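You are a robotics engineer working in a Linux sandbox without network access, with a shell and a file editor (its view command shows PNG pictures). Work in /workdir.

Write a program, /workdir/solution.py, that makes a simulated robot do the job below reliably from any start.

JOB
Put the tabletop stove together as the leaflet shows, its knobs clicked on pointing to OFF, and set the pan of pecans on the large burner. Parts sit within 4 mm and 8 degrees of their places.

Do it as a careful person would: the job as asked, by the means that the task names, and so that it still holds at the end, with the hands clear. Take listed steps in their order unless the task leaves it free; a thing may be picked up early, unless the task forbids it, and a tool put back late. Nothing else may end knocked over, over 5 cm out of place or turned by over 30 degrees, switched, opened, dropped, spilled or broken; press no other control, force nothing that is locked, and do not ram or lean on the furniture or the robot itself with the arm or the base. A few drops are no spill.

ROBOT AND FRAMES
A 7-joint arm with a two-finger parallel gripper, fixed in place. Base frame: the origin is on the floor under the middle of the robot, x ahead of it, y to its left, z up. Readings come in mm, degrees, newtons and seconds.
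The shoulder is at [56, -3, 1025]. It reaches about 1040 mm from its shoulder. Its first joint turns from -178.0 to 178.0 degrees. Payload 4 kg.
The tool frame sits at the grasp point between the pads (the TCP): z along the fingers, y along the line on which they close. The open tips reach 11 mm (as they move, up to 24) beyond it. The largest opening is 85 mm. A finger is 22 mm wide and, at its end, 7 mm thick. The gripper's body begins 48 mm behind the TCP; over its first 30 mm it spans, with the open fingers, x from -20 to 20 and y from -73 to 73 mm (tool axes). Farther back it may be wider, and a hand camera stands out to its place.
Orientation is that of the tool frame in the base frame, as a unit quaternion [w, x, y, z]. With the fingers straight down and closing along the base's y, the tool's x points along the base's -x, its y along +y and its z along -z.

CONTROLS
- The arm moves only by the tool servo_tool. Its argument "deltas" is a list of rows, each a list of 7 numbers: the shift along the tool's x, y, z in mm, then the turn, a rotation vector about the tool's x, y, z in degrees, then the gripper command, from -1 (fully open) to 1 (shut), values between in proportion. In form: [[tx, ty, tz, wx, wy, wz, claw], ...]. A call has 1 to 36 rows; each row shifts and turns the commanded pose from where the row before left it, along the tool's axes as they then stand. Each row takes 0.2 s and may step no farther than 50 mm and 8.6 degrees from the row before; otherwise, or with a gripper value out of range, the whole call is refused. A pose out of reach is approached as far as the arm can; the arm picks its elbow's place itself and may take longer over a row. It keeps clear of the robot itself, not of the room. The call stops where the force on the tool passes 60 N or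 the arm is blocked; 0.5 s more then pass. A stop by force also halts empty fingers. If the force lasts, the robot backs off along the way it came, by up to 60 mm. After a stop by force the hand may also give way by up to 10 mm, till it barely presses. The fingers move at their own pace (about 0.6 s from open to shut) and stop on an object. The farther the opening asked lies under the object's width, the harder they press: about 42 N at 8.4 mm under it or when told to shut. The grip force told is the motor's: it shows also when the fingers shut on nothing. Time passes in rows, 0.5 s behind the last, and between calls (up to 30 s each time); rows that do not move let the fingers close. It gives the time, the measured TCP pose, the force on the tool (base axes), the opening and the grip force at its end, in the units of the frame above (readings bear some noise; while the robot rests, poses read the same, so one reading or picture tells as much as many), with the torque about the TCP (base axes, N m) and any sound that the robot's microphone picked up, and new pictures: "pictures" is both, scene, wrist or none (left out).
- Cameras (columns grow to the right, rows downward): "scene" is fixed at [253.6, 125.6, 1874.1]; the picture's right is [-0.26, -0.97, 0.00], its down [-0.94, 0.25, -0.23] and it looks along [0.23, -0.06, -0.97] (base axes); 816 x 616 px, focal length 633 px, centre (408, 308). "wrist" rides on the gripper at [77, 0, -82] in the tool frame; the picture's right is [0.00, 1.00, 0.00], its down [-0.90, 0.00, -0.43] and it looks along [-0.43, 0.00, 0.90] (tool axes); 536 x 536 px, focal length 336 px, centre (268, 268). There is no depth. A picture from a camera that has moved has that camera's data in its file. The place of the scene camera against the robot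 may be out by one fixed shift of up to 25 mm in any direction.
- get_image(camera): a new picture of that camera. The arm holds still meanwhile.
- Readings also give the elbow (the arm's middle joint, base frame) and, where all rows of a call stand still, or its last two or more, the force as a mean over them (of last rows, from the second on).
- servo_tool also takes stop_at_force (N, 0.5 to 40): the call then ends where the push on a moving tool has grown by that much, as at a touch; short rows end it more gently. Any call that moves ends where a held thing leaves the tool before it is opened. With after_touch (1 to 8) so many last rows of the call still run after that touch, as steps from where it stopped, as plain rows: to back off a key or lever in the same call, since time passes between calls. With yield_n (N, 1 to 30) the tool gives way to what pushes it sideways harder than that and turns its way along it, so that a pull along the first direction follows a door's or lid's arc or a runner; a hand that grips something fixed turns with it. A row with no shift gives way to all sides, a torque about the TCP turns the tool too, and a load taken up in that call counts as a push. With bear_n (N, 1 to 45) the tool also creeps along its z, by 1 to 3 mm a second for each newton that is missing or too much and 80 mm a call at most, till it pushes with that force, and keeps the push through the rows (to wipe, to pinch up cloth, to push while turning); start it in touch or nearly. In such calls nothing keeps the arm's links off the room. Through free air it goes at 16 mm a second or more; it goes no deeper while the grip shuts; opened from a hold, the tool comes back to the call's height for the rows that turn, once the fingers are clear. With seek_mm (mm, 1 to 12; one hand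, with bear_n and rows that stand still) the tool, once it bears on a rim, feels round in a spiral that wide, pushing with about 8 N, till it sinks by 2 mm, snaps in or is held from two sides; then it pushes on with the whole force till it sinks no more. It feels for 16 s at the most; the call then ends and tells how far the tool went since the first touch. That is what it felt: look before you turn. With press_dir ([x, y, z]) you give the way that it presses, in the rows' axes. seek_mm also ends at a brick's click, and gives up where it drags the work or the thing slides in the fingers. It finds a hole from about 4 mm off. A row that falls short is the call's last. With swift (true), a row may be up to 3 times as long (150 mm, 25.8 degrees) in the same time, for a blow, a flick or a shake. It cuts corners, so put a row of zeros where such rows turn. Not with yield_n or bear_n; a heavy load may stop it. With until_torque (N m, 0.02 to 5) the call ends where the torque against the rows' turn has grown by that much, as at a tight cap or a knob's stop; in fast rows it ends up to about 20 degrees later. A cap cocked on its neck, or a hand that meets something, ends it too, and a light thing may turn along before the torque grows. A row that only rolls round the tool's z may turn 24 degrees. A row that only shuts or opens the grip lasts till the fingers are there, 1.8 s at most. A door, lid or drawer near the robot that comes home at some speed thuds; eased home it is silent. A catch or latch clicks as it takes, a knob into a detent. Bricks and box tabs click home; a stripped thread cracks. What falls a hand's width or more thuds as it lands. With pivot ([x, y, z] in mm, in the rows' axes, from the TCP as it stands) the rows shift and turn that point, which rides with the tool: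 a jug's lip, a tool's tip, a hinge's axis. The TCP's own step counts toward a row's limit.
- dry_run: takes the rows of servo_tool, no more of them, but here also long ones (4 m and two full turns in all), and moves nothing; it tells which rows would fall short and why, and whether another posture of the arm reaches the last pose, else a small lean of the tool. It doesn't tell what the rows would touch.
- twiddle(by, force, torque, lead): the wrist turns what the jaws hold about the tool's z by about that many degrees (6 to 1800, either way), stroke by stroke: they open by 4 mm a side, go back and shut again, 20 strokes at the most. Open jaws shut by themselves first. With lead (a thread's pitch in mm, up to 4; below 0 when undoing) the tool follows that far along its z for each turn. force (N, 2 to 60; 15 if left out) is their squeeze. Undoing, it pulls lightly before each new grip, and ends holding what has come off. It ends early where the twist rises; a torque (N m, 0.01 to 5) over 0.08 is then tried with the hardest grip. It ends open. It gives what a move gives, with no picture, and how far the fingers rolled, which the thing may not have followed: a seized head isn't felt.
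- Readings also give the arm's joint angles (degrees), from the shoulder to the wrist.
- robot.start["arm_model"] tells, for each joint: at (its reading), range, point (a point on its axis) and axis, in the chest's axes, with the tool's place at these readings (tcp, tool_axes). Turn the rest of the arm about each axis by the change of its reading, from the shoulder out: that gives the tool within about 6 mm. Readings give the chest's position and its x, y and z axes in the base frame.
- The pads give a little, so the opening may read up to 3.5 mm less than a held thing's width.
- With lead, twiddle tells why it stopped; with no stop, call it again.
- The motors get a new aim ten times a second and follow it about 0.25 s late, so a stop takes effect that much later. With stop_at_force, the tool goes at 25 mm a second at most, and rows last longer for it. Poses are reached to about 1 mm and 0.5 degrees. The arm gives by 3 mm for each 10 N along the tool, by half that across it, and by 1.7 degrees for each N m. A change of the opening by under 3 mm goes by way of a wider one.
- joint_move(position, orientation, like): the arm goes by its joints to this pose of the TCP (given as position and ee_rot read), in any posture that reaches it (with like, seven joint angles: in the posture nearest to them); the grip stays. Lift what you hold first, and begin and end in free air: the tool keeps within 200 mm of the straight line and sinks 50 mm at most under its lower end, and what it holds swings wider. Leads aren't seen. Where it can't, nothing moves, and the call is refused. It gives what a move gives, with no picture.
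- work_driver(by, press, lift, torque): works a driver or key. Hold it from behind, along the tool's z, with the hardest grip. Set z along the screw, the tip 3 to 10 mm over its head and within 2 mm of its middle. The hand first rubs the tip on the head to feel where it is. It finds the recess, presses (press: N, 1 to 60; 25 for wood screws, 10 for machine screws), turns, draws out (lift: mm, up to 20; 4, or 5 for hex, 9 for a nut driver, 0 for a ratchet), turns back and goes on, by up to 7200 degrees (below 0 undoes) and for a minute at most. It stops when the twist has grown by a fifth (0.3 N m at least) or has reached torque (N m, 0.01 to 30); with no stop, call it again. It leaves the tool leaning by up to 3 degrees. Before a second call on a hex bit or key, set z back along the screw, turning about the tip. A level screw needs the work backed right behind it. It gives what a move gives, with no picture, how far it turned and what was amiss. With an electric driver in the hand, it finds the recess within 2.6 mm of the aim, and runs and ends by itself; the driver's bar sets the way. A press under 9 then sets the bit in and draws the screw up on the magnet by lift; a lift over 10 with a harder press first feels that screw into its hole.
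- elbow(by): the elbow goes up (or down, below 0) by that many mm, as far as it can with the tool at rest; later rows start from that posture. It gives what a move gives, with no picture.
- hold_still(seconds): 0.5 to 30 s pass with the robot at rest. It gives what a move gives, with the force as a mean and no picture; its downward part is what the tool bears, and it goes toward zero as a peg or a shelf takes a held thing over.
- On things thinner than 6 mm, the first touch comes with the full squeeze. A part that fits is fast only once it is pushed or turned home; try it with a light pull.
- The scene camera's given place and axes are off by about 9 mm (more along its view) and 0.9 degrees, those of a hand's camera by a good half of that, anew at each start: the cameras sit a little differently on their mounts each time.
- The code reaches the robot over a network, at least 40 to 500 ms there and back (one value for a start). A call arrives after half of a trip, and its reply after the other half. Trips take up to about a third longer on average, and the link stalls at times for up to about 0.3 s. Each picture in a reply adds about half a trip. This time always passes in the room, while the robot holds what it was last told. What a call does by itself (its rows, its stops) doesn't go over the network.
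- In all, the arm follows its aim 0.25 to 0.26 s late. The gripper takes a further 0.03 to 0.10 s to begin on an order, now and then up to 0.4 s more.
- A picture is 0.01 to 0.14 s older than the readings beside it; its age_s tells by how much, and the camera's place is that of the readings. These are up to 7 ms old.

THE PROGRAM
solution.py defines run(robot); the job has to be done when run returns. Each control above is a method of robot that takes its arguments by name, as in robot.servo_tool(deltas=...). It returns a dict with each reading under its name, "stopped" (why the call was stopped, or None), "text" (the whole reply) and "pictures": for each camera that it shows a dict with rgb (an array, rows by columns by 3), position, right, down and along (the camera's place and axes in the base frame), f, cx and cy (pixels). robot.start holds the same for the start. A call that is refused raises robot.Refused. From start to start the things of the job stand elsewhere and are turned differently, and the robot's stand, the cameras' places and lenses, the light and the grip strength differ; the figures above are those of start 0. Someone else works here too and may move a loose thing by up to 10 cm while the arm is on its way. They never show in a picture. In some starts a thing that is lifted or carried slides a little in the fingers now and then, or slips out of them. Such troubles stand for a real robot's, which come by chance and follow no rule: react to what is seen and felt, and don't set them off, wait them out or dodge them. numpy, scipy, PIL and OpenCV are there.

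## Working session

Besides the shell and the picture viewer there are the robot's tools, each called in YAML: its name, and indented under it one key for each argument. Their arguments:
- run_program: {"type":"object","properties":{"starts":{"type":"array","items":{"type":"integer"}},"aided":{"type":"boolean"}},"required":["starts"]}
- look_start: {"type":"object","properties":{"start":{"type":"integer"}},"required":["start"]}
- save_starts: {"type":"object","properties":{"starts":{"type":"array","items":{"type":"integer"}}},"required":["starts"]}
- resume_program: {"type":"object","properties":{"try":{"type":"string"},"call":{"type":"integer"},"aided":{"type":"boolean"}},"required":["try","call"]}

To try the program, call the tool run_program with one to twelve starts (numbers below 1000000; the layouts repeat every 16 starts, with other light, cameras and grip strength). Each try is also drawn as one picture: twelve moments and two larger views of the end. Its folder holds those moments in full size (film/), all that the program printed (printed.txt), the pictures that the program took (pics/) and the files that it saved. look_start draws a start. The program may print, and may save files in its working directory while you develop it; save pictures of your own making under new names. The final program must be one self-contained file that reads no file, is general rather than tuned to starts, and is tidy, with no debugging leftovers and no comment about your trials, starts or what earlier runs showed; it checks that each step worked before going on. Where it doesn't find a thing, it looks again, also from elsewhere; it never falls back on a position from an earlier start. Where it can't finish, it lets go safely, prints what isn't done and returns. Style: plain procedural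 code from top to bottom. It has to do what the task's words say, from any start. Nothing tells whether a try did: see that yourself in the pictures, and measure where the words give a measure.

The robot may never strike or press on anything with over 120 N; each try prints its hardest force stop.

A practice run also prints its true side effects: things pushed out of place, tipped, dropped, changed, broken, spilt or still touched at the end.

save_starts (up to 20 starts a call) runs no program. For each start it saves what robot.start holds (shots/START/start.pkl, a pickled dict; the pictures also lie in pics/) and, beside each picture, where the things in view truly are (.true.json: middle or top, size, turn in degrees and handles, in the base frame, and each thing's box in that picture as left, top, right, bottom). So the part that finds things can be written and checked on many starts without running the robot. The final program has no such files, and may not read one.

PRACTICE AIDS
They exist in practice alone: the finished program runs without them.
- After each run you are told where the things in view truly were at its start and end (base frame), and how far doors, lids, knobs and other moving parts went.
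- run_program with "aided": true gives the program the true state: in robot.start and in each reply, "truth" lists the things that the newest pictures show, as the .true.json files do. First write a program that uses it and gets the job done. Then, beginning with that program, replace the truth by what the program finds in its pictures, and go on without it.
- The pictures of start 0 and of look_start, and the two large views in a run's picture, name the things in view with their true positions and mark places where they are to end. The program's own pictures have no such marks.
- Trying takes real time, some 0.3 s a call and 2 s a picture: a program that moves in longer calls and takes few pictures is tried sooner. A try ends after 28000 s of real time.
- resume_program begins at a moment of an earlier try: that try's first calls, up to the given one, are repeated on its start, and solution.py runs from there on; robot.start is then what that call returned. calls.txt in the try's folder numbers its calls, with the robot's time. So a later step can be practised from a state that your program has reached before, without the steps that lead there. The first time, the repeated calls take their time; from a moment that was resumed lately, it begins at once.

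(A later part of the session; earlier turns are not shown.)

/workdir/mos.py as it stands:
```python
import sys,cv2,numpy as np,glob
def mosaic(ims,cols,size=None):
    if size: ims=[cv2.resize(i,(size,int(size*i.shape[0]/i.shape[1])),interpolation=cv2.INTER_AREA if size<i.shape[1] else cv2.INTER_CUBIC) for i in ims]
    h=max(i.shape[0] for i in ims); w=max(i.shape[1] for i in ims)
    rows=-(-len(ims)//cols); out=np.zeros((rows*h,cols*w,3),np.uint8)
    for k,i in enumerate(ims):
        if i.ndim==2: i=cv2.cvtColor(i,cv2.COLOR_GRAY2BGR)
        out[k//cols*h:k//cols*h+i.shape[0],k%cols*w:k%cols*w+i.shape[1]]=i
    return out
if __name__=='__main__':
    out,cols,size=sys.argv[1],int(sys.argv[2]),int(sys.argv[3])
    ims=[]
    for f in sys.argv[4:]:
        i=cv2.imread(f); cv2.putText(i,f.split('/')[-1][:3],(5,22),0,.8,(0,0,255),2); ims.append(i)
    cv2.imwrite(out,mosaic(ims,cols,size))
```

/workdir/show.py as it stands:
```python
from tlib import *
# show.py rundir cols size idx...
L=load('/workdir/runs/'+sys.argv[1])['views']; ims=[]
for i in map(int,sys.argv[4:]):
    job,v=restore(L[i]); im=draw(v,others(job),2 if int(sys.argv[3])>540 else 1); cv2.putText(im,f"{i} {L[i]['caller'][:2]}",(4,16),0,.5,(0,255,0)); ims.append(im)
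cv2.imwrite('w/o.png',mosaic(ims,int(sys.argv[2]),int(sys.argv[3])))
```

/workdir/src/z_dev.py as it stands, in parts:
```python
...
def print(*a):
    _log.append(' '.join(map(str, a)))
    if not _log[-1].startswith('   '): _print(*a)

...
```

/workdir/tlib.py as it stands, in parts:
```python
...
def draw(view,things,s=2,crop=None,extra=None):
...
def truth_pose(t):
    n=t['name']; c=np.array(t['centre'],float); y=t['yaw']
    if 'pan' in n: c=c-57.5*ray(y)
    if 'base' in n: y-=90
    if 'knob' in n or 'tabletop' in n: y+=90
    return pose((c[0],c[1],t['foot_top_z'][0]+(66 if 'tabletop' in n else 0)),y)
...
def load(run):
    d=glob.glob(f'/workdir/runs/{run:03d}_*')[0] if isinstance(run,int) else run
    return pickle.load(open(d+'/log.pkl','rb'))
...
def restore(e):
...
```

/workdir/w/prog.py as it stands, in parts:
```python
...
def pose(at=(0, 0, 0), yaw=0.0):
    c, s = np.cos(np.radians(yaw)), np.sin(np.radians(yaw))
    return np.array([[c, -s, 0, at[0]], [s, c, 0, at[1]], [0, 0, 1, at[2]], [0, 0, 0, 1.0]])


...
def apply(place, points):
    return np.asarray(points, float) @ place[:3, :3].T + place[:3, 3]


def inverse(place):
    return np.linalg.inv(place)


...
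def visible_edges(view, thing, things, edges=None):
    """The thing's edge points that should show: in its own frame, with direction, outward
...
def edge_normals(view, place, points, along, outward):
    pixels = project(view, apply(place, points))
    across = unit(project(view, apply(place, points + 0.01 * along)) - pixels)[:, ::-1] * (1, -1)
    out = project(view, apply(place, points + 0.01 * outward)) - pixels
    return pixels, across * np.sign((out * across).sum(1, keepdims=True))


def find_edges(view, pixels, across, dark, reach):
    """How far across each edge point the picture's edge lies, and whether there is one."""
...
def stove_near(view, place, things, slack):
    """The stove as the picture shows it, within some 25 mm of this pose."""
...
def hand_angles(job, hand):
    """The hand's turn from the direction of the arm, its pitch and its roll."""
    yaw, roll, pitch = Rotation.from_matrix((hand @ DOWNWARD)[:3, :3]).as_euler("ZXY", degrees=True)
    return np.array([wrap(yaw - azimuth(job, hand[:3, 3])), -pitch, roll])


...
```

View /workdir/w/o.png

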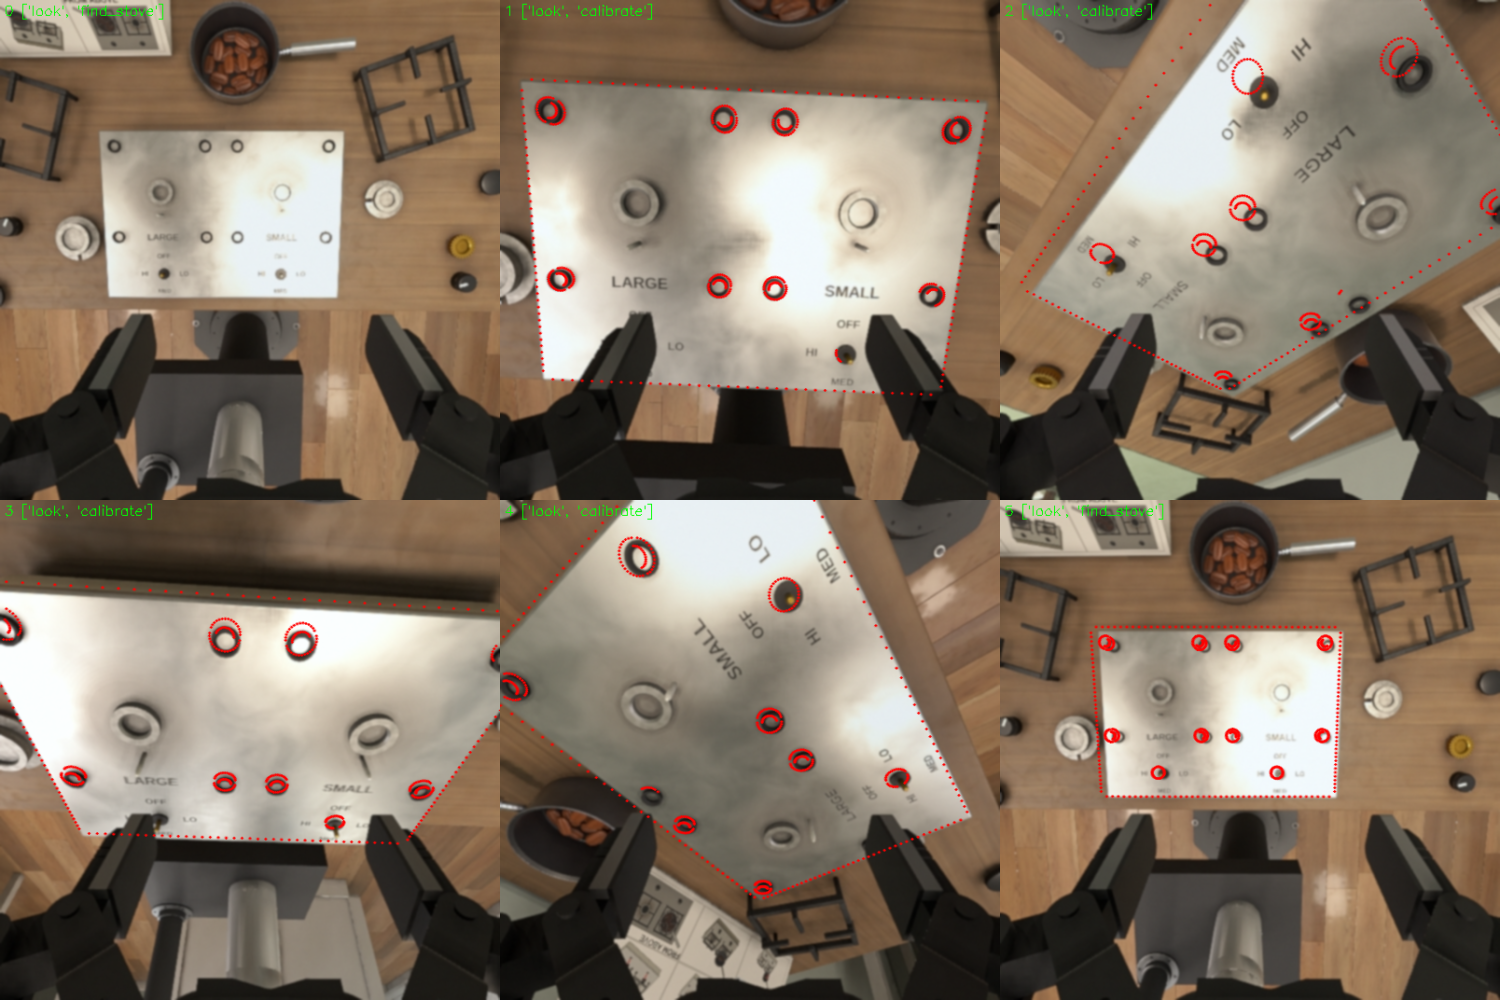

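```bash
cd /workdir && cat > t_cal.py <<'E'
from tlib import *
for d in sorted(glob.glob('runs/01[01]_*')):
    L=load(d)['views']; out=[]
    for i,e in enumerate(L[:6]):
        if 'calibrate' in e['caller']:
            job,v=restore(e); s=stove_near(v,job.stove.pose,[],(10,10,10,1,1,1)); out.append(s.score)
            if d.endswith('14') and i==3: cv2.imwrite('w/o2.png',draw(v,[s],2))
    print(d,np.array(out))
E
python3 t_cal.py;  python3 show.py 011_start10 3 600 55 56 58 59 61 62
```

```text
runs/010_start1 [0.86 0.83 0.68 0.78]
runs/010_start2 [0.84 0.76 0.73 0.76]
runs/010_start3 [0.83 0.7  0.73 0.79]
runs/010_start4 [0.79 0.69 0.66 0.72]
runs/010_start5 [0.84 0.76 0.7  0.77]
runs/010_start6 [0.84 0.75 0.64 0.76]
runs/010_start7 [0.74 0.68 0.58 0.66]
runs/010_start8 [0.75 0.64 0.6  0.71]
runs/011_start10 [0.58 0.65 0.51 0.56]
runs/011_start11 [0.83 0.74 0.67 0.8 ]
runs/011_start12 [0.85 0.75 0.71 0.77]
runs/011_start13 [0.83 0.77 0.74 0.76]
runs/011_start14 [0.59 0.62 0.38 0.58]
runs/011_start15 [0.78 0.68 0.66 0.69]
runs/011_start9 [0.85 0.78 0.72 0.72]
```

View /workdir/w/o2.png

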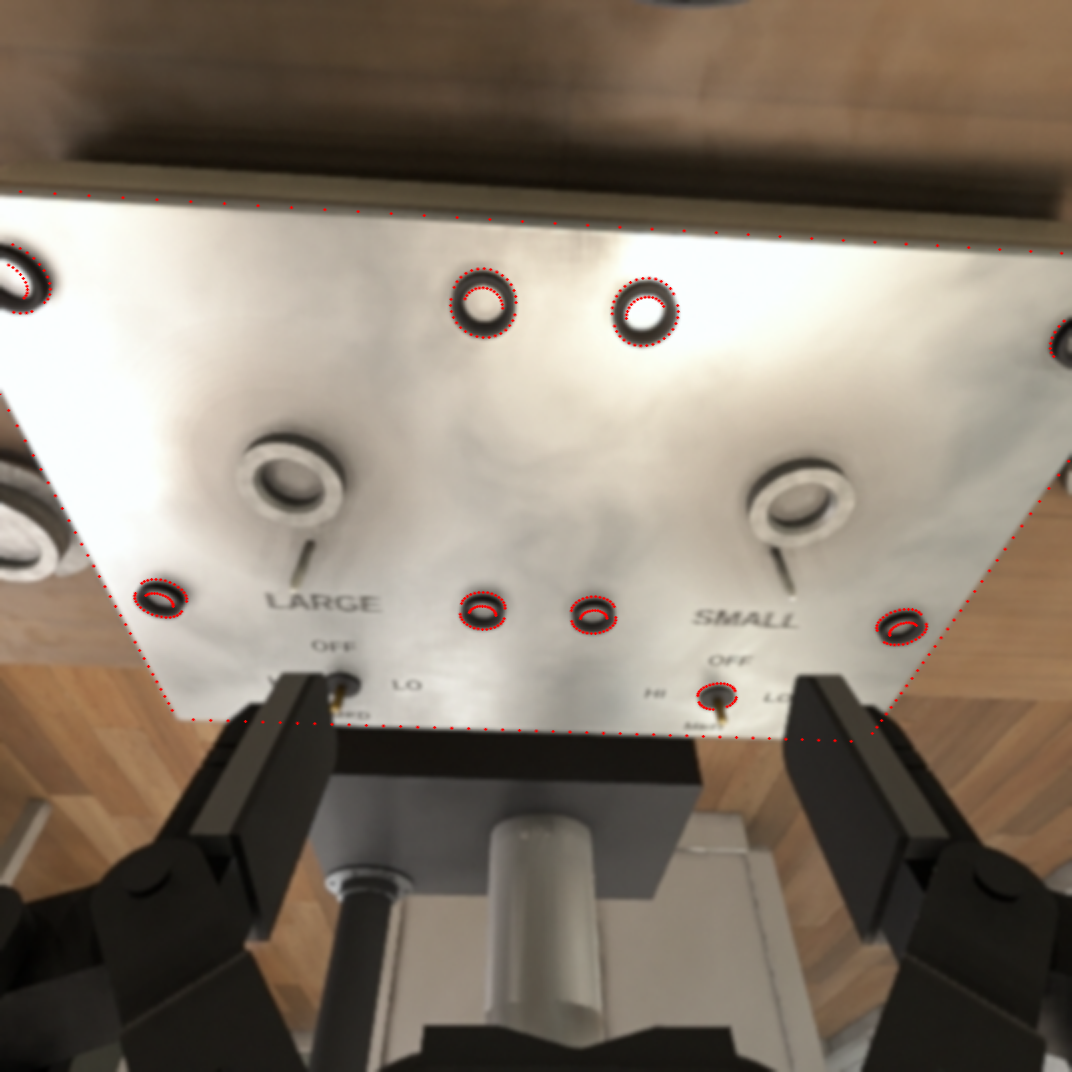

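View /workdir/w/o.png

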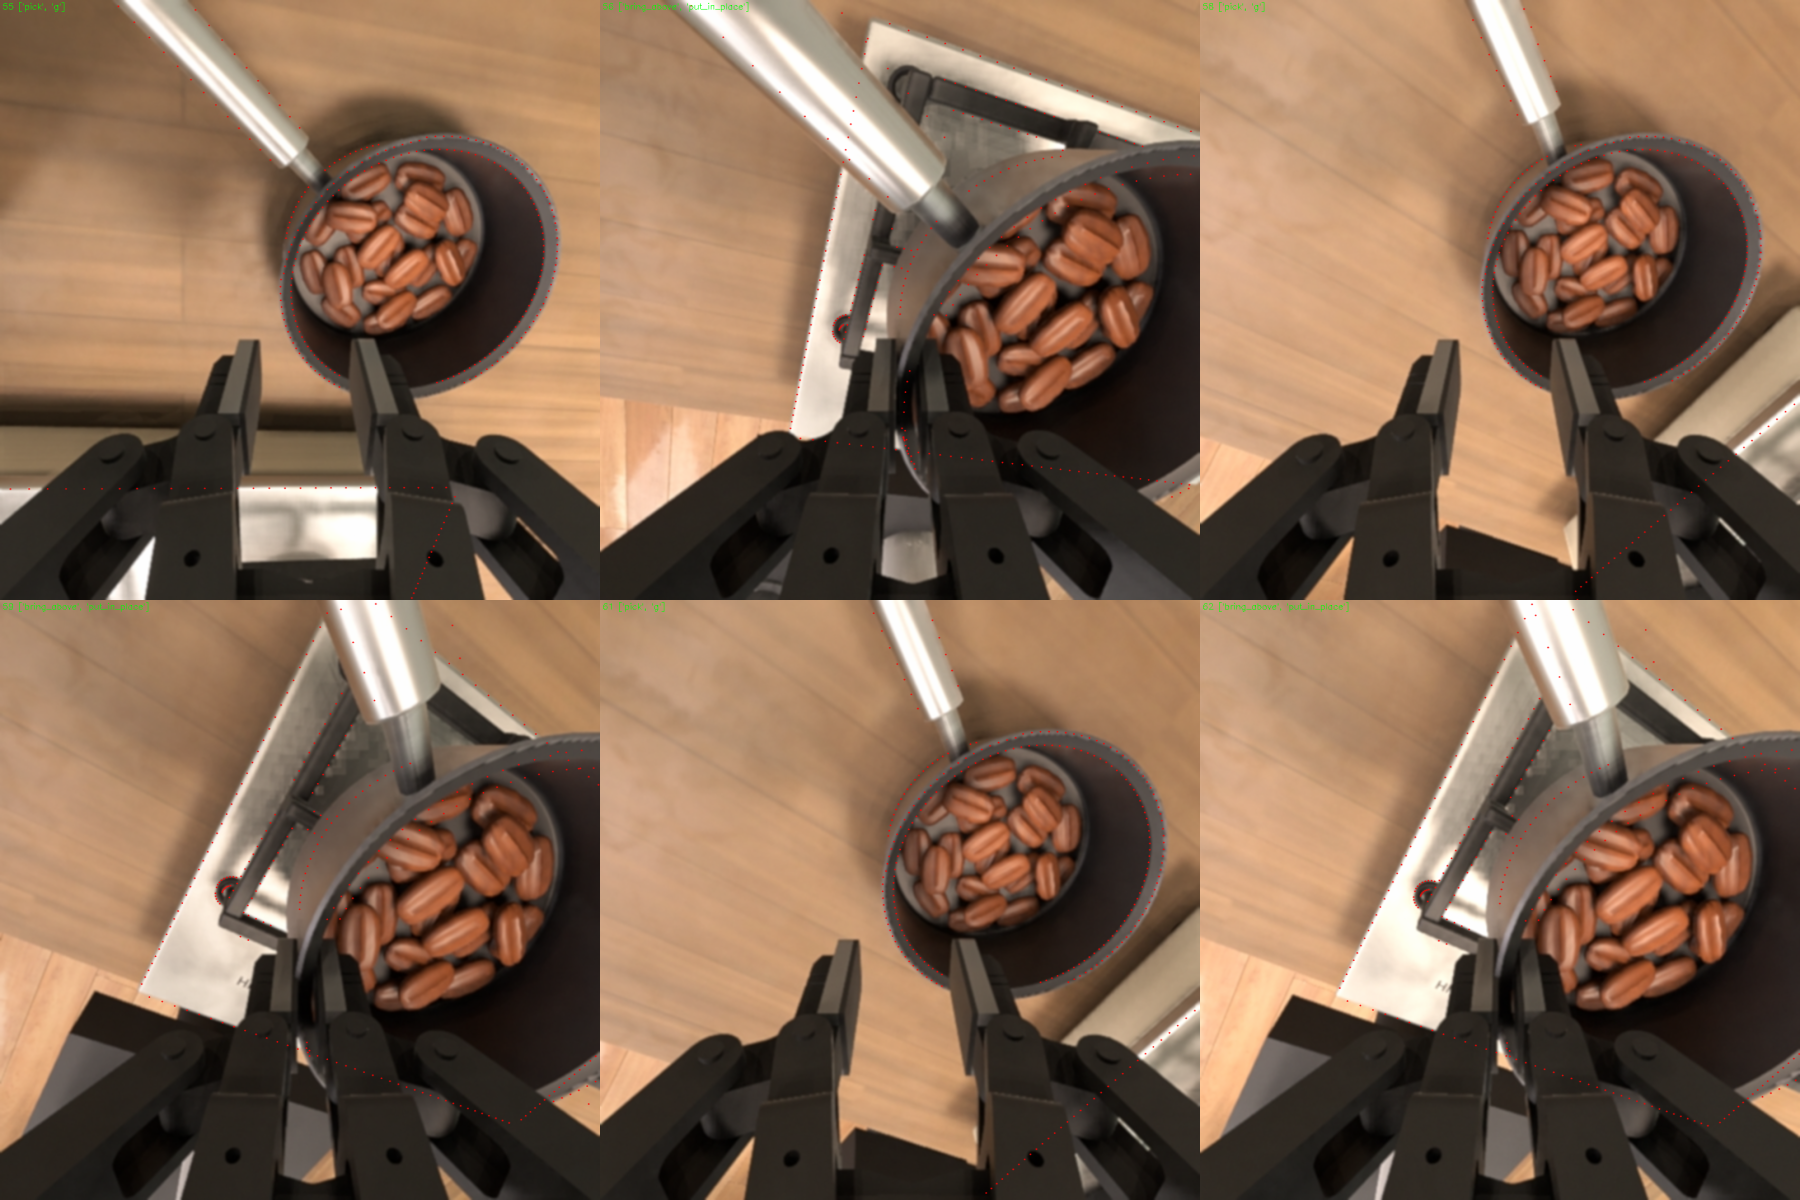

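```bash
cd /workdir && cat > t_mv.py <<'E'
from tlib import *
# when do things move by themselves
for d in sorted(glob.glob('runs/01[01]_*')):
    D=load(d); last={}
    for i,e in enumerate(D['views']):
        for t in e['truth'] or []:
            pass
    C=D['calls']
    prev=None
    for i,e in enumerate(D['views']):
        job=pickle.loads(e['state']); T=e['truth'] or []
        for t in T:
            key=t['name']; c=np.array(t['centre'])
            old=last.setdefault(key,[])
            if c[2]<790 and not any(np.linalg.norm(c-o)<3 for o in old):
                if i>8 and len(old)>=(2 if key in('burner grate','stove knob') else 1):
                    o=min(old,key=lambda o:np.linalg.norm(c-o))
                    print(d[5:],'view',i,'call',e['n'],e['caller'][:2],key,o,'->',c,round(np.linalg.norm(c-o)))
                old.append(c)
E
python3 t_mv.py
```

```text
010_start1 view 18 call 59 ['look', 'search'] large flame ring [503. 400. 749.] -> [487. 427. 749.] 31
010_start1 view 37 call 133 ['look', 'locate'] burner grate [726. 252. 769.] -> [721. 251. 769.] 5
010_start2 view 42 call 146 ['look', 'search'] burner grate [620. 377. 769.] -> [620. 362. 769.] 15
010_start5 view 35 call 121 ['look', 'locate'] burner grate [647. 240. 769.] -> [625. 336. 769.] 98
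010_start5 view 42 call 149 ['look', 'search'] burner grate [ 714. -483.  769.] -> [ 683. -478.  769.] 31
010_start6 view 10 call 25 ['look', 'locate'] large burner base [443. 156. 753.] -> [380. 125. 753.] 70
010_start8 view 54 call 202 ['look', 'locate'] pecan pan [732. -25. 781.] -> [460. 443. 781.] 541
011_start10 view 57 call 205 ['look', 'locate'] pecan pan [ 753. -105.  781.] -> [542. 374. 781.] 523
011_start10 view 60 call 221 ['look', 'locate'] pecan pan [542. 374. 781.] -> [544. 377. 781.] 4
011_start11 view 18 call 59 ['look', 'search'] large flame ring [382. 416. 749.] -> [374. 425. 749.] 12
011_start11 view 29 call 101 ['look', 'search'] large burner cap [286. 391. 747.] -> [279. 391. 747.] 7
011_start11 view 61 call 224 ['look', 'locate'] pecan pan [ 704. -137.  781.] -> [513. 334. 781.] 508
011_start12 view 22 call 73 ['look', 'locate'] small flame ring [ 380. -472.  749.] -> [ 436. -517.  749.] 72
011_start12 view 57 call 213 ['look', 'locate'] pecan pan [ 675. -168.  781.] -> [489. 306. 781.] 509
011_start15 view 40 call 146 ['look', 'locate'] burner grate [ 677. -437.  769.] -> [ 663. -408.  769.] 32
011_start9 view 35 call 118 ['look', 'locate'] burner grate [612. 353. 769.] -> [600. 411. 769.] 59
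```

```bash
cd /workdir && cat > t_pan.py <<'E'
from tlib import *
for d in sorted(glob.glob('runs/01[01]_*')):
    D=load(d); C=D['calls']
    for i,e in enumerate(D['views']):
        if any(h and n=='pan' for n,s,P,su,do,h in e['things']):
            job,v=restore(e); r=C[e['n']-2][2]
            t=[t for t in e['truth'] if 'pan' in t['name']]
            F=np.array(r['contact_force']); Tq=np.array(r['wrist_torque']); R=job.hand[:3,:3]
            g=job.grip[:3,3]; a=np.degrees(np.arctan2(g[1],g[0]))
            com=np.array([Tq[1],-Tq[0]])/-F[2]*1000
            comp=apply(inverse(job.held.pose),job.hand[:3,3]+[*com,0])
            print(d[9:],i,f'a={a:.0f} op={job.opening} gf={r["grasp_force"]}','F',F,'Ttool',R.T@Tq,'com',comp[:2].round(0), 'pitch',hand_angles(job,job.hand)[1].round(0), t and (t[0]['foot_top_z'],(truth_pose(t[0])[:3,3]-job.held.pose[:3,3]).round(0)))
E
python3 t_pan.py; python3 -c "
from tlib import *
D=load('runs/011_start10'); print(D['views'][56]['truth']); print(D['calls'][195][2])"
```

```text
start1 59 a=-120 op=5.9 gf=31.4 F [-0.7 -1.  -4. ] Ttool [-0.25 -0.03  0.  ] com [ 4. -9.] pitch 0.0 ([873.0, 970.0], array([  0.,  -2., -12.]))
start1 60 a=-120 op=5.9 gf=31.7 F [-0.5  0.7 -3.9] Ttool [-0.28  0.    0.01] com [4. 6.] pitch 0.0 ([877.0, 964.0], array([-2.,  2., -9.]))
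start1 61 a=-120 op=5.9 gf=31.5 F [ 0.8 -0.5 -4. ] Ttool [-0.28 -0.   -0.  ] com [3. 5.] pitch 1.0 ([877.0, 964.0], array([-3.,  1., -8.]))
start1 62 a=-119 op=5.9 gf=31.5 F [ 0.3 -0.3 -3.9] Ttool [-0.3  -0.05  0.04] com [20.  1.] pitch 1.0 ([881.0, 968.0], array([ 0.,  1., -3.]))
start2 58 a=-166 op=5.3 gf=23.0 F [-0.3 -0.1 -3.3] Ttool [ 0.29 -0.    0.01] com [19.  7.] pitch -0.0 ([872.0, 970.0], array([  3.,   1., -15.]))
start2 59 a=-163 op=5.3 gf=23.0 F [-0.3  0.7 -3.7] Ttool [0.32 0.02 0.01] com [20. -2.] pitch -1.0 ([887.0, 974.0], array([0., 1., 1.]))
start3 51 a=120 op=5.7 gf=33.9 F [ 0.2 -0.8 -3.4] Ttool [ 0.29 -0.02  0.02] com [ 14. -12.] pitch -0.0 ([870.0, 970.0], array([ -2.,  -2., -16.]))
start4 51 a=-60 op=5.2 gf=28.1 F [-0.1 -0.2 -3.7] Ttool [-0.23 -0.04  0.02] com [14.  1.] pitch -0.0 ([877.0, 970.0], array([ 3.,  3., -7.]))
start4 52 a=-61 op=5.2 gf=28.7 F [-0.1  0.3 -3.9] Ttool [-0.25 -0.03 -0.02] com [ 7. -1.] pitch -1.0 ([883.0, 975.0], array([ 2.,  1., -2.]))
start5 59 a=-151 op=5.7 gf=19.8 F [-0.5  0.4 -4. ] Ttool [-0.26 -0.05  0.03] com [  3. -12.] pitch 0.0 ([865.0, 969.0], array([  0.,  -2., -20.]))
start5 60 a=-153 op=5.7 gf=20.3 F [ 1.  -0.1 -4.8] Ttool [-0.28 -0.04 -0.01] com [-4. -8.] pitch 1.0 ([885.0, 969.0], array([-1.,  2., -2.]))
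start6 57 a=105 op=5.9 gf=31.1 F [ 0.2  0.  -3.7] Ttool [ 0.27 -0.05 -0.02] com [14. -1.] pitch -0.0 ([873.0, 970.0], array([ -1.,   1., -13.]))
start6 58 a=106 op=5.9 gf=31.1 F [-0.7  0.  -3.7] Ttool [ 0.24 -0.02 -0.  ] com [4. 4.] pitch 0.0 ([889.0, 975.0], array([-1.,  1.,  2.]))
start7 51 a=-90 op=7.0 gf=20.8 F [-0.3 -0.3 -3.9] Ttool [-0.27 -0.05  0.02] com [14.  2.] pitch 0.0 ([875.0, 970.0], array([  2.,  -1., -11.]))
start7 52 a=-90 op=7.0 gf=20.8 F [-1.2  0.1 -3.9] Ttool [-0.24 -0.07 -0.02] com [17. -5.] pitch 1.0 ([885.0, 967.0], array([ 1., -1., -1.]))
start8 53 a=90 op=7.0 gf=37.8 F [ 0.3 -0.8 -4.2] Ttool [ 0.28 -0.02  0.02] com [5. 2.] pitch -0.0 ([876.0, 970.0], array([ -1.,   0., -10.]))
start8 56 a=180 op=7.1 gf=37.7 F [ 0.2 -0.4 -4.8] Ttool [-0.34 -0.01 -0.03] com [ 2. -0.] pitch -0.0 ([871.0, 968.0], array([ -1.,  -1., -14.]))
start8 57 a=180 op=7.1 gf=38.1 F [-0.6 -0.8 -4.1] Ttool [-0.3  -0.05 -0.01] com [  7. -11.] pitch -1.0 ([884.0, 968.0], array([-0.,  0., -2.]))
start10 56 a=44 op=7.5 gf=24.5 F [ 0.4 -0.3 -4.2] Ttool [ 0.25  0.   -0.03] com [7. 5.] pitch 0.0 ([876.0, 975.0], array([  0.,   3., -11.]))
start10 59 a=61 op=5.8 gf=24.2 F [ 0.3 -0.7 -4.2] Ttool [ 0.22 -0.02  0.01] com [11. 11.] pitch -0.0 ([876.0, 972.0], array([ -0.,   2., -11.]))
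start10 62 a=60 op=5.3 gf=22.7 F [-0.1  1.1 -4. ] Ttool [ 0.2  -0.09  0.  ] com [29.  5.] pitch -0.0 ([875.0, 971.0], array([  1.,   3., -11.]))
start11 59 a=-43 op=7.0 gf=24.7 F [-0.6  0.6 -3.6] Ttool [-0.17 -0.07  0.01] com [30. -0.] pitch 0.0 ([874.0, 976.0], array([  2.,   2., -13.]))
start11 60 a=-45 op=7.0 gf=24.7 F [ 0.3  0.5 -3.6] Ttool [-0.26 -0.04 -0.01] com [ 5. 10.] pitch -1.0 ([885.0, 975.0], array([ 1.,  1., -1.]))
start11 63 a=60 op=6.1 gf=23.9 F [-0.2 -0.4 -4.7] Ttool [ 0.23 -0.04  0.04] com [16. 12.] pitch -0.0 ([875.0, 970.0], array([ -0.,   2., -12.]))
start11 64 a=62 op=6.1 gf=23.8 F [-0.4 -0.9 -3.1] Ttool [ 0.22 -0.06  0.01] com [ 11. -12.] pitch 1.0 ([884.0, 969.0], array([ 0., -1., -3.]))
start12 54 a=45 op=7.1 gf=41.6 F [ 0.4  0.5 -3.8] Ttool [ 0.2  -0.02  0.01] com [14.  7.] pitch -0.0 ([878.0, 972.0], array([-0.,  3., -7.]))
start12 55 a=46 op=7.1 gf=41.4 F [ 0.5  0.  -4.2] Ttool [ 0.24 -0.06  0.01] com [15. -3.] pitch -1.0 ([877.0, 968.0], array([-1.,  1., -9.]))
start12 56 a=46 op=7.1 gf=41.9 F [ 0.8 -0.5 -3.8] Ttool [ 0.22 -0.06  0.01] com [16. -6.] pitch -0.0 ([873.0, 968.0], array([ -1.,  -0., -11.]))
start12 61 a=-165 op=5.5 gf=41.0 F [ 0.1  0.3 -4.3] Ttool [-0.29 -0.01  0.04] com [ 1. -3.] pitch -0.0 ([871.0, 970.0], array([ -2.,  -1., -15.]))
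start12 62 a=-162 op=5.5 gf=40.9 F [ 0.3  0.1 -3.9] Ttool [-0.34 -0.04  0.03] com [24. -9.] pitch -1.0 ([885.0, 969.0], array([ 1.,  0., -1.]))
start13 59 a=-111 op=7.4 gf=39.9 F [ 0.7 -0.3 -5.1] Ttool [-0.23 -0.08 -0.08] com [  3. -22.] pitch 20.0 ([876.0, 969.0], array([-2., -4., -9.]))
start13 60 a=-110 op=7.4 gf=39.1 F [-0.7 -0.5 -4.2] Ttool [-0.23 -0.07 -0.09] com [ 10. -11.] pitch 26.0 ([864.0, 979.0], array([  3.,   1., -23.]))
start13 61 a=-110 op=7.1 gf=40.3 F [ 0.2 -0.7 -4.7] Ttool [-0.22 -0.04 -0.08] com [  0. -18.] pitch 27.0 ([860.0, 965.0], array([  1.,  -2., -24.]))
start13 62 a=-110 op=7.1 gf=39.5 F [ 1.1 -0.2 -3.8] Ttool [-0.2  -0.11 -0.1 ] com [ 22. -15.] pitch 35.0 ([861.0, 984.0], array([  3.,   2., -25.]))
start13 63 a=-110 op=7.0 gf=39.4 F [ 0.1  0.  -4. ] Ttool [-0.25 -0.1  -0.15] com [21.  0.] pitch 35.0 ([864.0, 961.0], array([  1.,  -0., -20.]))
start13 64 a=-111 op=7.0 gf=40.1 F [ 0.1  0.2 -3.9] Ttool [-0.25 -0.09 -0.17] com [20.  4.] pitch 34.0 ([883.0, 967.0], array([-0.,  2., -2.]))
start15 55 a=-135 op=6.6 gf=25.0 F [ 0.6 -0.2 -4.1] Ttool [-0.23 -0.06 -0.01] com [  2. -18.] pitch 0.0 ([869.0, 969.0], array([  0.,  -1., -16.]))
start15 56 a=-135 op=6.6 gf=24.4 F [ 0.3 -0.1 -3.2] Ttool [-0.33 -0.03  0.06] com [34. 16.] pitch -0.0 ([883.0, 968.0], array([ 0., -1., -3.]))
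start9 54 a=-45 op=7.2 gf=37.8 F [ 0.6 -0.3 -4.4] Ttool [-0.26 -0.06 -0.  ] com [15.  4.] pitch -0.0 ([878.0, 973.0], array([ 2.,  1., -7.]))
[{'name': 'tabletop stove', 'centre': [439.0, -18.0, 787.0], 'size': [400.0, 280.0, 94.0], 'yaw': -89.0, 'tilt': 0, 'foot_top_z': [740.0, 834.0]}, {'name': 'large burner base', 'centre': [477.0, 82.0, 819.0], 'size': [81.0, 82.0, 26.0], 'yaw': -90.0, 'tilt': 0, 'foot_top_z': [806.0, 832.0]}, {'name': 'large flame ring', 'centre': [478.0, 83.0, 835.0], 'size': [58.0, 58.0, 18.0], 'yaw': 56.0, 'tilt': 0, 'foot_top_z': [826.0, 844.0]}, {'name': 'large burner cap', 'centre': [478.0, 83.0, 845.0], 'size': [60.0, 60.0, 15.0], 'yaw': 46.0, 'tilt': 0, 'foot_top_z': [838.0, 853.0]}, {'name': 'burner grate', 'centre': [477.0, 82.0, 835.0], 'size': [158.0, 158.0, 58.0], 'yaw': 1.0, 'tilt': 0, 'foot_top_z': [806.0, 864.0]}, {'name': 'small burner base', 'centre': [481.0, -118.0, 819.0], 'size': [67.0, 68.0, 26.0], 'yaw': -89.0, 'tilt': 0, 'foot_top_z': [806.0, 832.0]}, {'name': 'small flame ring', 'centre': [482.0, -118.0, 835.0], 'size': [44.0, 44.0, 18.0], 'yaw': 53.0, 'tilt': 0, 'foot_top_z': [826.0, 844.0]}, {'name': 'small burner cap', 'centre': [482.0, -118.0, 845.0], 'size': [46.0, 46.0, 15.0], 'yaw': 5.0, 'tilt': 0, 'foot_top_z': [838.0, 853.0]}, {'name': 'burner grate', 'centre': [480.0, -119.0, 835.0], 'size': [158.0, 158.0, 58.0], 'yaw': -89.0, 'tilt': 0, 'foot_top_z': [806.0, 864.0]}, {'name': 'pecan pan', 'centre': [505.0, 136.0, 925.0], 'size': [257.0, 142.0, 82.0], 'yaw': 62.0, 'tilt': 4, 'foot_top_z': [876.0, 975.0], 'handles': [[539.0, 198.0, 952.0]]}, {'name': 'stove knob', 'centre': [340.0, 81.0, 821.0], 'size': [38.0, 38.0, 24.0], 'yaw': -89.0, 'tilt': 0, 'foot_top_z': [809.0, 833.0]}, {'name': 'stove knob', 'centre': [343.0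, -119.0, 821.0], 'size': [38.0, 38.0, 24.0], 'yaw': -91.0, 'tilt': 0, 'foot_top_z': [809.0, 833.0]}, {'name': 'stove leaflet', 'centre': [798.0, 301.0, 873.0], 'size': [420.0, 193.0, 265.0], 'yaw': -92.0, 'tilt': 0, 'foot_top_z': [740.0, 1005.0]}]
{'stopped': None, 'text': "t: 516.7\nposition: [459.8, 147.8, 948.0]\nee_rot: [0.05, 0.989, 0.138, 0.008]\ncontact_force: [0.4, -0.3, -4.2]\nwrist_torque: [0.24, 0.07, 0.03]\nopening: 7.5\ngrasp_force: 24.5\njoint angles: [36.1, 22.2, 16.3, 98.8, -0.3, 60.2, -4.9]\nelbow: [191.4, 91.4, 1414.5]\njoints allow a turn about the tool's z of: [230.0, -240.0]\nchest position: [0.2, -0.0, 1024.9]\nchest axes: [[1.0, 0.0, -0.0001], [0.0, 1.0, 0.0], [0.0001, 0.0, 1.0]]", 't': 516.7, 'position': [459.8, 147.8, 948.0], 'ee_rot': [0.05, 0.989, 0.138, 0.008], 'contact_force': [0.4, -0.3, -4.2], 'wrist_torque': [0.24, 0.07, 0.03], 'opening': 7.5, 'grasp_force': 24.5, 'joint angles': [36.1, 22.2, 16.3, 98.8, -0.3, 60.2, -4.9], 'elbow': [191.4, 91.4, 1414.5], "joints allow a turn about the tool's z of": [230.0, -240.0], 'chest position': [0.2, -0.0, 1024.9], 'chest axes': [[1.0, 0.0, -0.0001], [0.0, 1.0, 0.0], [0.0001, 0.0, 1.0]], 'truth': [{'name': 'tabletop stove', 'centre': [439.0, -18.0, 787.0], 'size': [400.0, 280.0, 94.0], 'yaw': -89.0, 'tilt': 0, 'foot_top_z': [740.0, 834.0]}, {'name': 'large burner base', 'centre': [477.0, 82.0, 819.0], 'size': [81.0, 82.0, 26.0], 'yaw': -90.0, 'tilt': 0, 'foot_top_z': [806.0, 832.0]}, {'name': 'large flame ring', 'centre': [478.0, 83.0, 835.0], 'size': [58.0, 58.0, 18.0], 'yaw': 56.0, 'tilt': 0, 'foot_top_z': [826.0, 844.0]}, {'name': 'large burner cap', 'centre': [478.0, 83.0, 845.0], 'size': [60.0, 60.0, 15.0], 'yaw': 46.0, 'tilt': 0, 'foot_top_z': [838.0, 853.0]}, {'name': 'burner grate', 'centre':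 [477.0, 82.0, 835.0], 'size': [158.0, 158.0, 58.0], 'yaw': 1.0, 'tilt': 0, 'foot_top_z': [806.0, 864.0]}, {'name': 'small burner base', 'centre': [481.0, -118.0, 819.0], 'size': [67.0, 68.0, 26.0], 'yaw': -89.0, 'tilt': 0, 'foot_top_z': [806.0, 832.0]}, {'name': 'small flame ring', 'centre': [482.0, -118.0, 835.0], 'size': [44.0, 44.0, 18.0], 'yaw': 53.0, 'tilt': 0, 'foot_top_z': [826.0, 844.0]}, {'name': 'small burner cap', 'centre': [482.0, -118.0, 845.0], 'size': [46.0, 46.0, 15.0], 'yaw': 5.0, 'tilt': 0, 'foot_top_z': [838.0, 853.0]}, {'name': 'burner grate', 'centre': [480.0, -119.0, 835.0], 'size': [158.0, 158.0, 58.0], 'yaw': -89.0, 'tilt': 0, 'foot_top_z': [806.0, 864.0]}, {'name': 'pecan pan', 'centre': [505.0, 135.0, 925.0], 'size': [257.0, 142.0, 82.0], 'yaw': 62.0, 'tilt': 4, 'foot_top_z': [876.0, 975.0], 'handles': [[539.0, 198.0, 952.0]]}, {'name': 'stove knob', 'centre': [340.0, 81.0, 821.0], 'size': [38.0, 38.0, 24.0], 'yaw': -89.0, 'tilt': 0, 'foot_top_z': [809.0, 833.0]}, {'name': 'stove knob', 'centre': [343.0, -119.0, 821.0], 'size': [38.0, 38.0, 24.0], 'yaw': -91.0, 'tilt': 0, 'foot_top_z': [809.0, 833.0]}, {'name': 'stove leaflet', 'centre': [798.0, 301.0, 873.0], 'size': [420.0, 193.0, 265.0], 'yaw': -92.0, 'tilt': 0, 'foot_top_z': [740.0, 1005.0]}]}
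```

save_starts:
  starts: [100,101,102,103,104,105,106,107,108,109,110,111,112,113,114,115,116,117,118,119]

```text
shots/100: start.pkl, pics/000_scene.true.json, pics/000_wrist.true.json
shots/101: start.pkl, pics/000_scene.true.json, pics/000_wrist.true.json
shots/102: start.pkl, pics/000_scene.true.json, pics/000_wrist.true.json
shots/103: start.pkl, pics/000_scene.true.json, pics/000_wrist.true.json
shots/104: start.pkl, pics/000_scene.true.json, pics/000_wrist.true.json
shots/105: start.pkl, pics/000_scene.true.json, pics/000_wrist.true.json
shots/106: start.pkl, pics/000_scene.true.json, pics/000_wrist.true.json
shots/107: start.pkl, pics/000_scene.true.json, pics/000_wrist.true.json
shots/108: start.pkl, pics/000_scene.true.json, pics/000_wrist.true.json
shots/109: start.pkl, pics/000_scene.true.json, pics/000_wrist.true.json
shots/110: start.pkl, pics/000_scene.true.json, pics/000_wrist.true.json
shots/111: start.pkl, pics/000_scene.true.json, pics/000_wrist.true.json
shots/112: start.pkl, pics/000_scene.true.json, pics/000_wrist.true.json
shots/113: start.pkl, pics/000_scene.true.json, pics/000_wrist.true.json
shots/114: start.pkl, pics/000_scene.true.json, pics/000_wrist.true.json
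shots/115: start.pkl, pics/000_scene.true.json, pics/000_wrist.true.json
shots/116: start.pkl, pics/000_scene.true.json, pics/000_wrist.true.json
shots/117: start.pkl, pics/000_scene.true.json, pics/000_wrist.true.json
shots/118: start.pkl, pics/000_scene.true.json, pics/000_wrist.true.json
shots/119: start.pkl, pics/000_scene.true.json, pics/000_wrist.true.json
```

save_starts:
  starts: [120,121,122,123,124,125,126,127,128,129,130,131,132,133,134,135,136,137,138,139]

```text
shots/120: start.pkl, pics/000_scene.true.json, pics/000_wrist.true.json
shots/121: start.pkl, pics/000_scene.true.json, pics/000_wrist.true.json
shots/122: start.pkl, pics/000_scene.true.json, pics/000_wrist.true.json
shots/123: start.pkl, pics/000_scene.true.json, pics/000_wrist.true.json
shots/124: start.pkl, pics/000_scene.true.json, pics/000_wrist.true.json
shots/125: start.pkl, pics/000_scene.true.json, pics/000_wrist.true.json
shots/126: start.pkl, pics/000_scene.true.json, pics/000_wrist.true.json
shots/127: start.pkl, pics/000_scene.true.json, pics/000_wrist.true.json
shots/128: start.pkl, pics/000_scene.true.json, pics/000_wrist.true.json
shots/129: start.pkl, pics/000_scene.true.json, pics/000_wrist.true.json
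shots/130: start.pkl, pics/000_scene.true.json, pics/000_wrist.true.json
shots/131: start.pkl, pics/000_scene.true.json, pics/000_wrist.true.json
shots/132: start.pkl, pics/000_scene.true.json, pics/000_wrist.true.json
shots/133: start.pkl, pics/000_scene.true.json, pics/000_wrist.true.json
shots/134: start.pkl, pics/000_scene.true.json, pics/000_wrist.true.json
shots/135: start.pkl, pics/000_scene.true.json, pics/000_wrist.true.json
shots/136: start.pkl, pics/000_scene.true.json, pics/000_wrist.true.json
shots/137: start.pkl, pics/000_scene.true.json, pics/000_wrist.true.json
shots/138: start.pkl, pics/000_scene.true.json, pics/000_wrist.true.json
shots/139: start.pkl, pics/000_scene.true.json, pics/000_wrist.true.json
```

```bash
cd /workdir && cat > t_blur.py <<'E'
from tlib import *
def stats(rgb):
    g=np.asarray(rgb,np.float32).mean(2)
    def grad(s): 
        b=cv2.GaussianBlur(g,(0,0),s); return np.hypot(cv2.Sobel(b,-1,1,0),cv2.Sobel(b,-1,0,1))
    a,b=grad(0.7),grad(2.0)
    m=(a>np.percentile(a,98))&(a>=cv2.dilate(a,np.ones((3,3)))*0.85)
    r=np.median(a[m]/b[m])
    k=0.7**2+0.5; k2=4+0.5
    s=np.sqrt(max((k2-r*r*k)/(r*r-1),0))
    n=np.median(np.abs(cv2.Laplacian(g,-1)))/0.6745/np.sqrt(20)
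    return s,n,g.mean()
R=[]
for d in sorted(glob.glob('shots/*'),key=lambda d:int(d[6:])):
    S=pickle.load(open(d+'/start.pkl','rb')); p=S['pictures']['wrist']
    R.append((int(d[6:]),*stats(p['rgb']),p['f']))
R=np.array(R); print(R[np.argsort(R[:,1])][[0,1,2,3,len(R)//4,len(R)//2,3*len(R)//4,*range(-10,0)]]); print('noise',np.percentile(R[:,2],[0,50,90,100]), R[np.argsort(R[:,2])[-4:],0]); print('bright',np.percentile(R[:,3],[0,10,50,90,100]), R[np.argsort(R[:,3])[[0,1,-2,-1]],0])
for d in sorted(glob.glob('runs/01[01]_*')):
    L=load(d)['views']; print(d[5:],np.array([stats(L[i]['pic']['rgb'])[0] for i in (0,1,2,3,4,10,20) if i<len(L)]), np.array(stats(L[0]['pic']['rgb'])[1:]))
E
python3 t_blur.py
```

```text
[[  1.     0.     1.22 127.34 335.5 ]
 [  2.     0.     1.11 126.9  335.5 ]
 [  3.     0.     1.22 153.86 335.5 ]
 [  4.     0.     0.88 131.96 335.5 ]
 [102.     0.     0.88 120.43 335.5 ]
 [120.     0.     0.88 116.98 335.5 ]
 [101.     0.38   0.77 103.24 335.5 ]
 [134.     0.55   0.88 109.03 335.5 ]
 [  0.     0.59   0.88 146.12 335.5 ]
 [123.     0.61   0.88 136.57 335.5 ]
 [133.     0.64   0.88 126.12 335.5 ]
 [128.     0.65   0.99 149.59 335.5 ]
 [ 10.     0.68   0.88 146.17 335.5 ]
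 [122.     0.73   0.77 117.47 335.5 ]
 [ 14.     0.78   0.77 123.32 335.5 ]
 [130.     0.83   0.77  98.54 335.5 ]
 [139.     0.9    0.77 126.43 335.5 ]]
noise [0.77 0.88 1.11 1.22] [  3.   1. 121. 112.]
bright [ 98.54 103.08 125.25 146.15 161.04] [130.   8.   3. 112.]
010_start1 [0. 0. 0. 0. 0. 0. 0.] [  1.33 117.18]
010_start2 [0. 0. 0. 0. 0. 0. 0.] [  1.22 107.37]
010_start3 [0. 0. 0. 0. 0. 0. 0.] [  1.11 120.43]
010_start4 [0.   0.   0.   0.19 0.   0.23 0.  ] [  0.99 123.05]
010_start5 [0. 0. 0. 0. 0. 0. 0.] [ 0.99 98.32]
010_start6 [0.   0.   0.   0.18 0.   0.   0.  ] [  0.99 113.98]
010_start7 [0.2  0.34 0.28 0.47 0.24 0.48 0.45] [  0.99 118.69]
010_start8 [0.34 0.43 0.37 0.54 0.4  0.62 0.46] [  0.88 101.96]
011_start10 [0.59 0.69 0.64 0.81 0.7  0.68 0.81] [  0.99 128.21]
011_start11 [0.   0.   0.   0.   0.   0.13 0.  ] [ 0.99 89.13]
011_start12 [0. 0. 0. 0. 0. 0. 0.] [  0.99 102.08]
011_start13 [0.  0.  0.  0.  0.  0.  0.1] [  1.11 136.42]
011_start14 [0.73 0.79 0.8  0.89 0.82 0.7 ] [  0.88 109.61]
011_start15 [0.   0.   0.   0.3  0.   0.29 0.31] [  0.99 102.97]
011_start9 [0. 0. 0. 0. 0. 0. 0.] [  1.22 133.66]
```

```bash
cd /workdir && cat > t_res.py <<'E'
from tlib import *
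def resid(view,t,things,reach=2):
    points,along,outward,dark=visible_edges(view,t,things)
    px,ac=edge_normals(view,t.pose,points,along,outward)
    o,f=find_edges(view,px,ac,dark,reach); return points,o,f
for d in ['010_start1','010_start5','010_start8','011_start10','011_start14']:
    L=load('runs/'+d)['views']
    for i in (1,3):
        job,v=restore(L[i]); s=stove_near(v,job.stove.pose,[],(10,10,10,1,1,1))
        P,o,f=resid(v,s,[])
        c=np.array([(40+dx,y+dy) for y in(100,-100) for dx in(74,-74) for dy in(74,-74)]+[(-97,100),(-97,-100)])
        r=np.linalg.norm(P[:,None,:2]-c,axis=2).min(1)
        print(d,i,round(s.score,2),*[f'| r{rr} n{m.sum()} f{f[m].mean():.2f} med{np.median(o[m]):.2f} sd{np.std(o[m&f]):.2f}' for rr in(10.3,6.2,9.9) for m in [abs(r-rr)<.1] if m.any()])
E
python3 t_res.py
```

```text
010_start1 1 0.86 | r10.3 n224 f0.97 med0.05 sd0.12 | r6.2 n107 f0.90 med-0.45 sd0.53 | r9.9 n23 f1.00 med-0.07 sd0.12
010_start1 3 0.68 | r10.3 n221 f0.97 med-0.01 sd0.12 | r6.2 n116 f0.63 med-1.26 sd0.92 | r9.9 n30 f1.00 med-0.09 sd0.09
010_start5 1 0.84 | r10.3 n224 f0.96 med-0.03 sd0.11 | r6.2 n109 f0.89 med-0.53 sd0.49 | r9.9 n24 f0.96 med-0.08 sd0.10
010_start5 3 0.7 | r10.3 n206 f0.95 med-0.05 sd0.12 | r6.2 n102 f0.74 med-1.23 sd0.90 | r9.9 n30 f0.97 med-0.19 sd0.10
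010_start8 1 0.75 | r10.3 n224 f0.86 med-0.22 sd0.19 | r6.2 n107 f0.78 med-0.63 sd0.40 | r9.9 n22 f0.91 med-0.35 sd0.19
010_start8 3 0.6 | r10.3 n189 f0.83 med-0.28 sd0.20 | r6.2 n93 f0.51 med-1.32 sd0.79 | r9.9 n30 f0.97 med-0.37 sd0.12
011_start10 1 0.58 | r10.3 n243 f0.84 med-0.33 sd0.34 | r6.2 n117 f0.74 med-0.60 sd0.40 | r9.9 n4 f0.75 med-0.35 sd0.18
011_start10 3 0.51 | r10.3 n200 f0.74 med-0.40 sd0.24 | r6.2 n94 f0.33 med-1.50 sd0.95 | r9.9 n26 f0.77 med-0.25 sd0.24
011_start14 1 0.59 | r10.3 n246 f0.80 med-0.37 sd0.32 | r6.2 n118 f0.72 med-0.67 sd0.37 | r9.9 n9 f0.67 med-0.55 sd0.47
011_start14 3 0.38 | r10.3 n215 f0.75 med-0.40 sd0.42 | r6.2 n104 f0.42 med-1.38 sd0.79 | r9.9 n29 f0.48 med-0.80 sd0.39
```

```bash
cd /workdir && cat >> tlib.py <<'E'
def blurred(e,s,rng=np.random.default_rng(0)):
    if not s: return e
    lin=(np.asarray(e['pic']['rgb'],np.float32)/255)**2.2
    out=cv2.GaussianBlur(lin,(0,0),s)**(1/2.2)*255+rng.normal(0,1.0,lin.shape)
    return dict(e,pic=dict(e['pic'],rgb=np.clip(out.round(),0,255).astype(np.uint8)))
E
cat > t_b2.py <<'E'
from tlib import *
exec(open('t_blur.py').read().split('R=[]')[0])
for d in ['010_start1','010_start5','011_start12']:
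    L=load('runs/'+d)['views']
    for s in (0.7,1.0,1.2,1.4):
        out=[]
        for i in (1,3):
            e=blurred(L[i],s); job,v=restore(e); out+= [stats(e['pic']['rgb'])[0],stove_near(v,job.stove.pose,[],(10,10,10,1,1,1)).score]
        print(d,s,np.array(out))
E
python3 t_b2.py
```

```text
010_start1 0.7 [0.48 0.76 0.58 0.55]
010_start1 1.0 [0.91 0.55 0.99 0.34]
010_start1 1.2 [1.17 0.44 1.24 0.3 ]
010_start1 1.4 [1.42 0.41 1.48 0.29]
010_start5 0.7 [0.55 0.66 0.68 0.6 ]
010_start5 1.0 [0.94 0.54 1.04 0.44]
010_start5 1.2 [1.17 0.39 1.28 0.37]
010_start5 1.4 [1.4  0.43 1.52 0.3 ]
011_start12 0.7 [0.6  0.67 0.71 0.6 ]
011_start12 1.0 [0.95 0.47 1.05 0.42]
011_start12 1.2 [1.18 0.46 1.28 0.41]
011_start12 1.4 [1.41 0.39 1.51 0.35]
```

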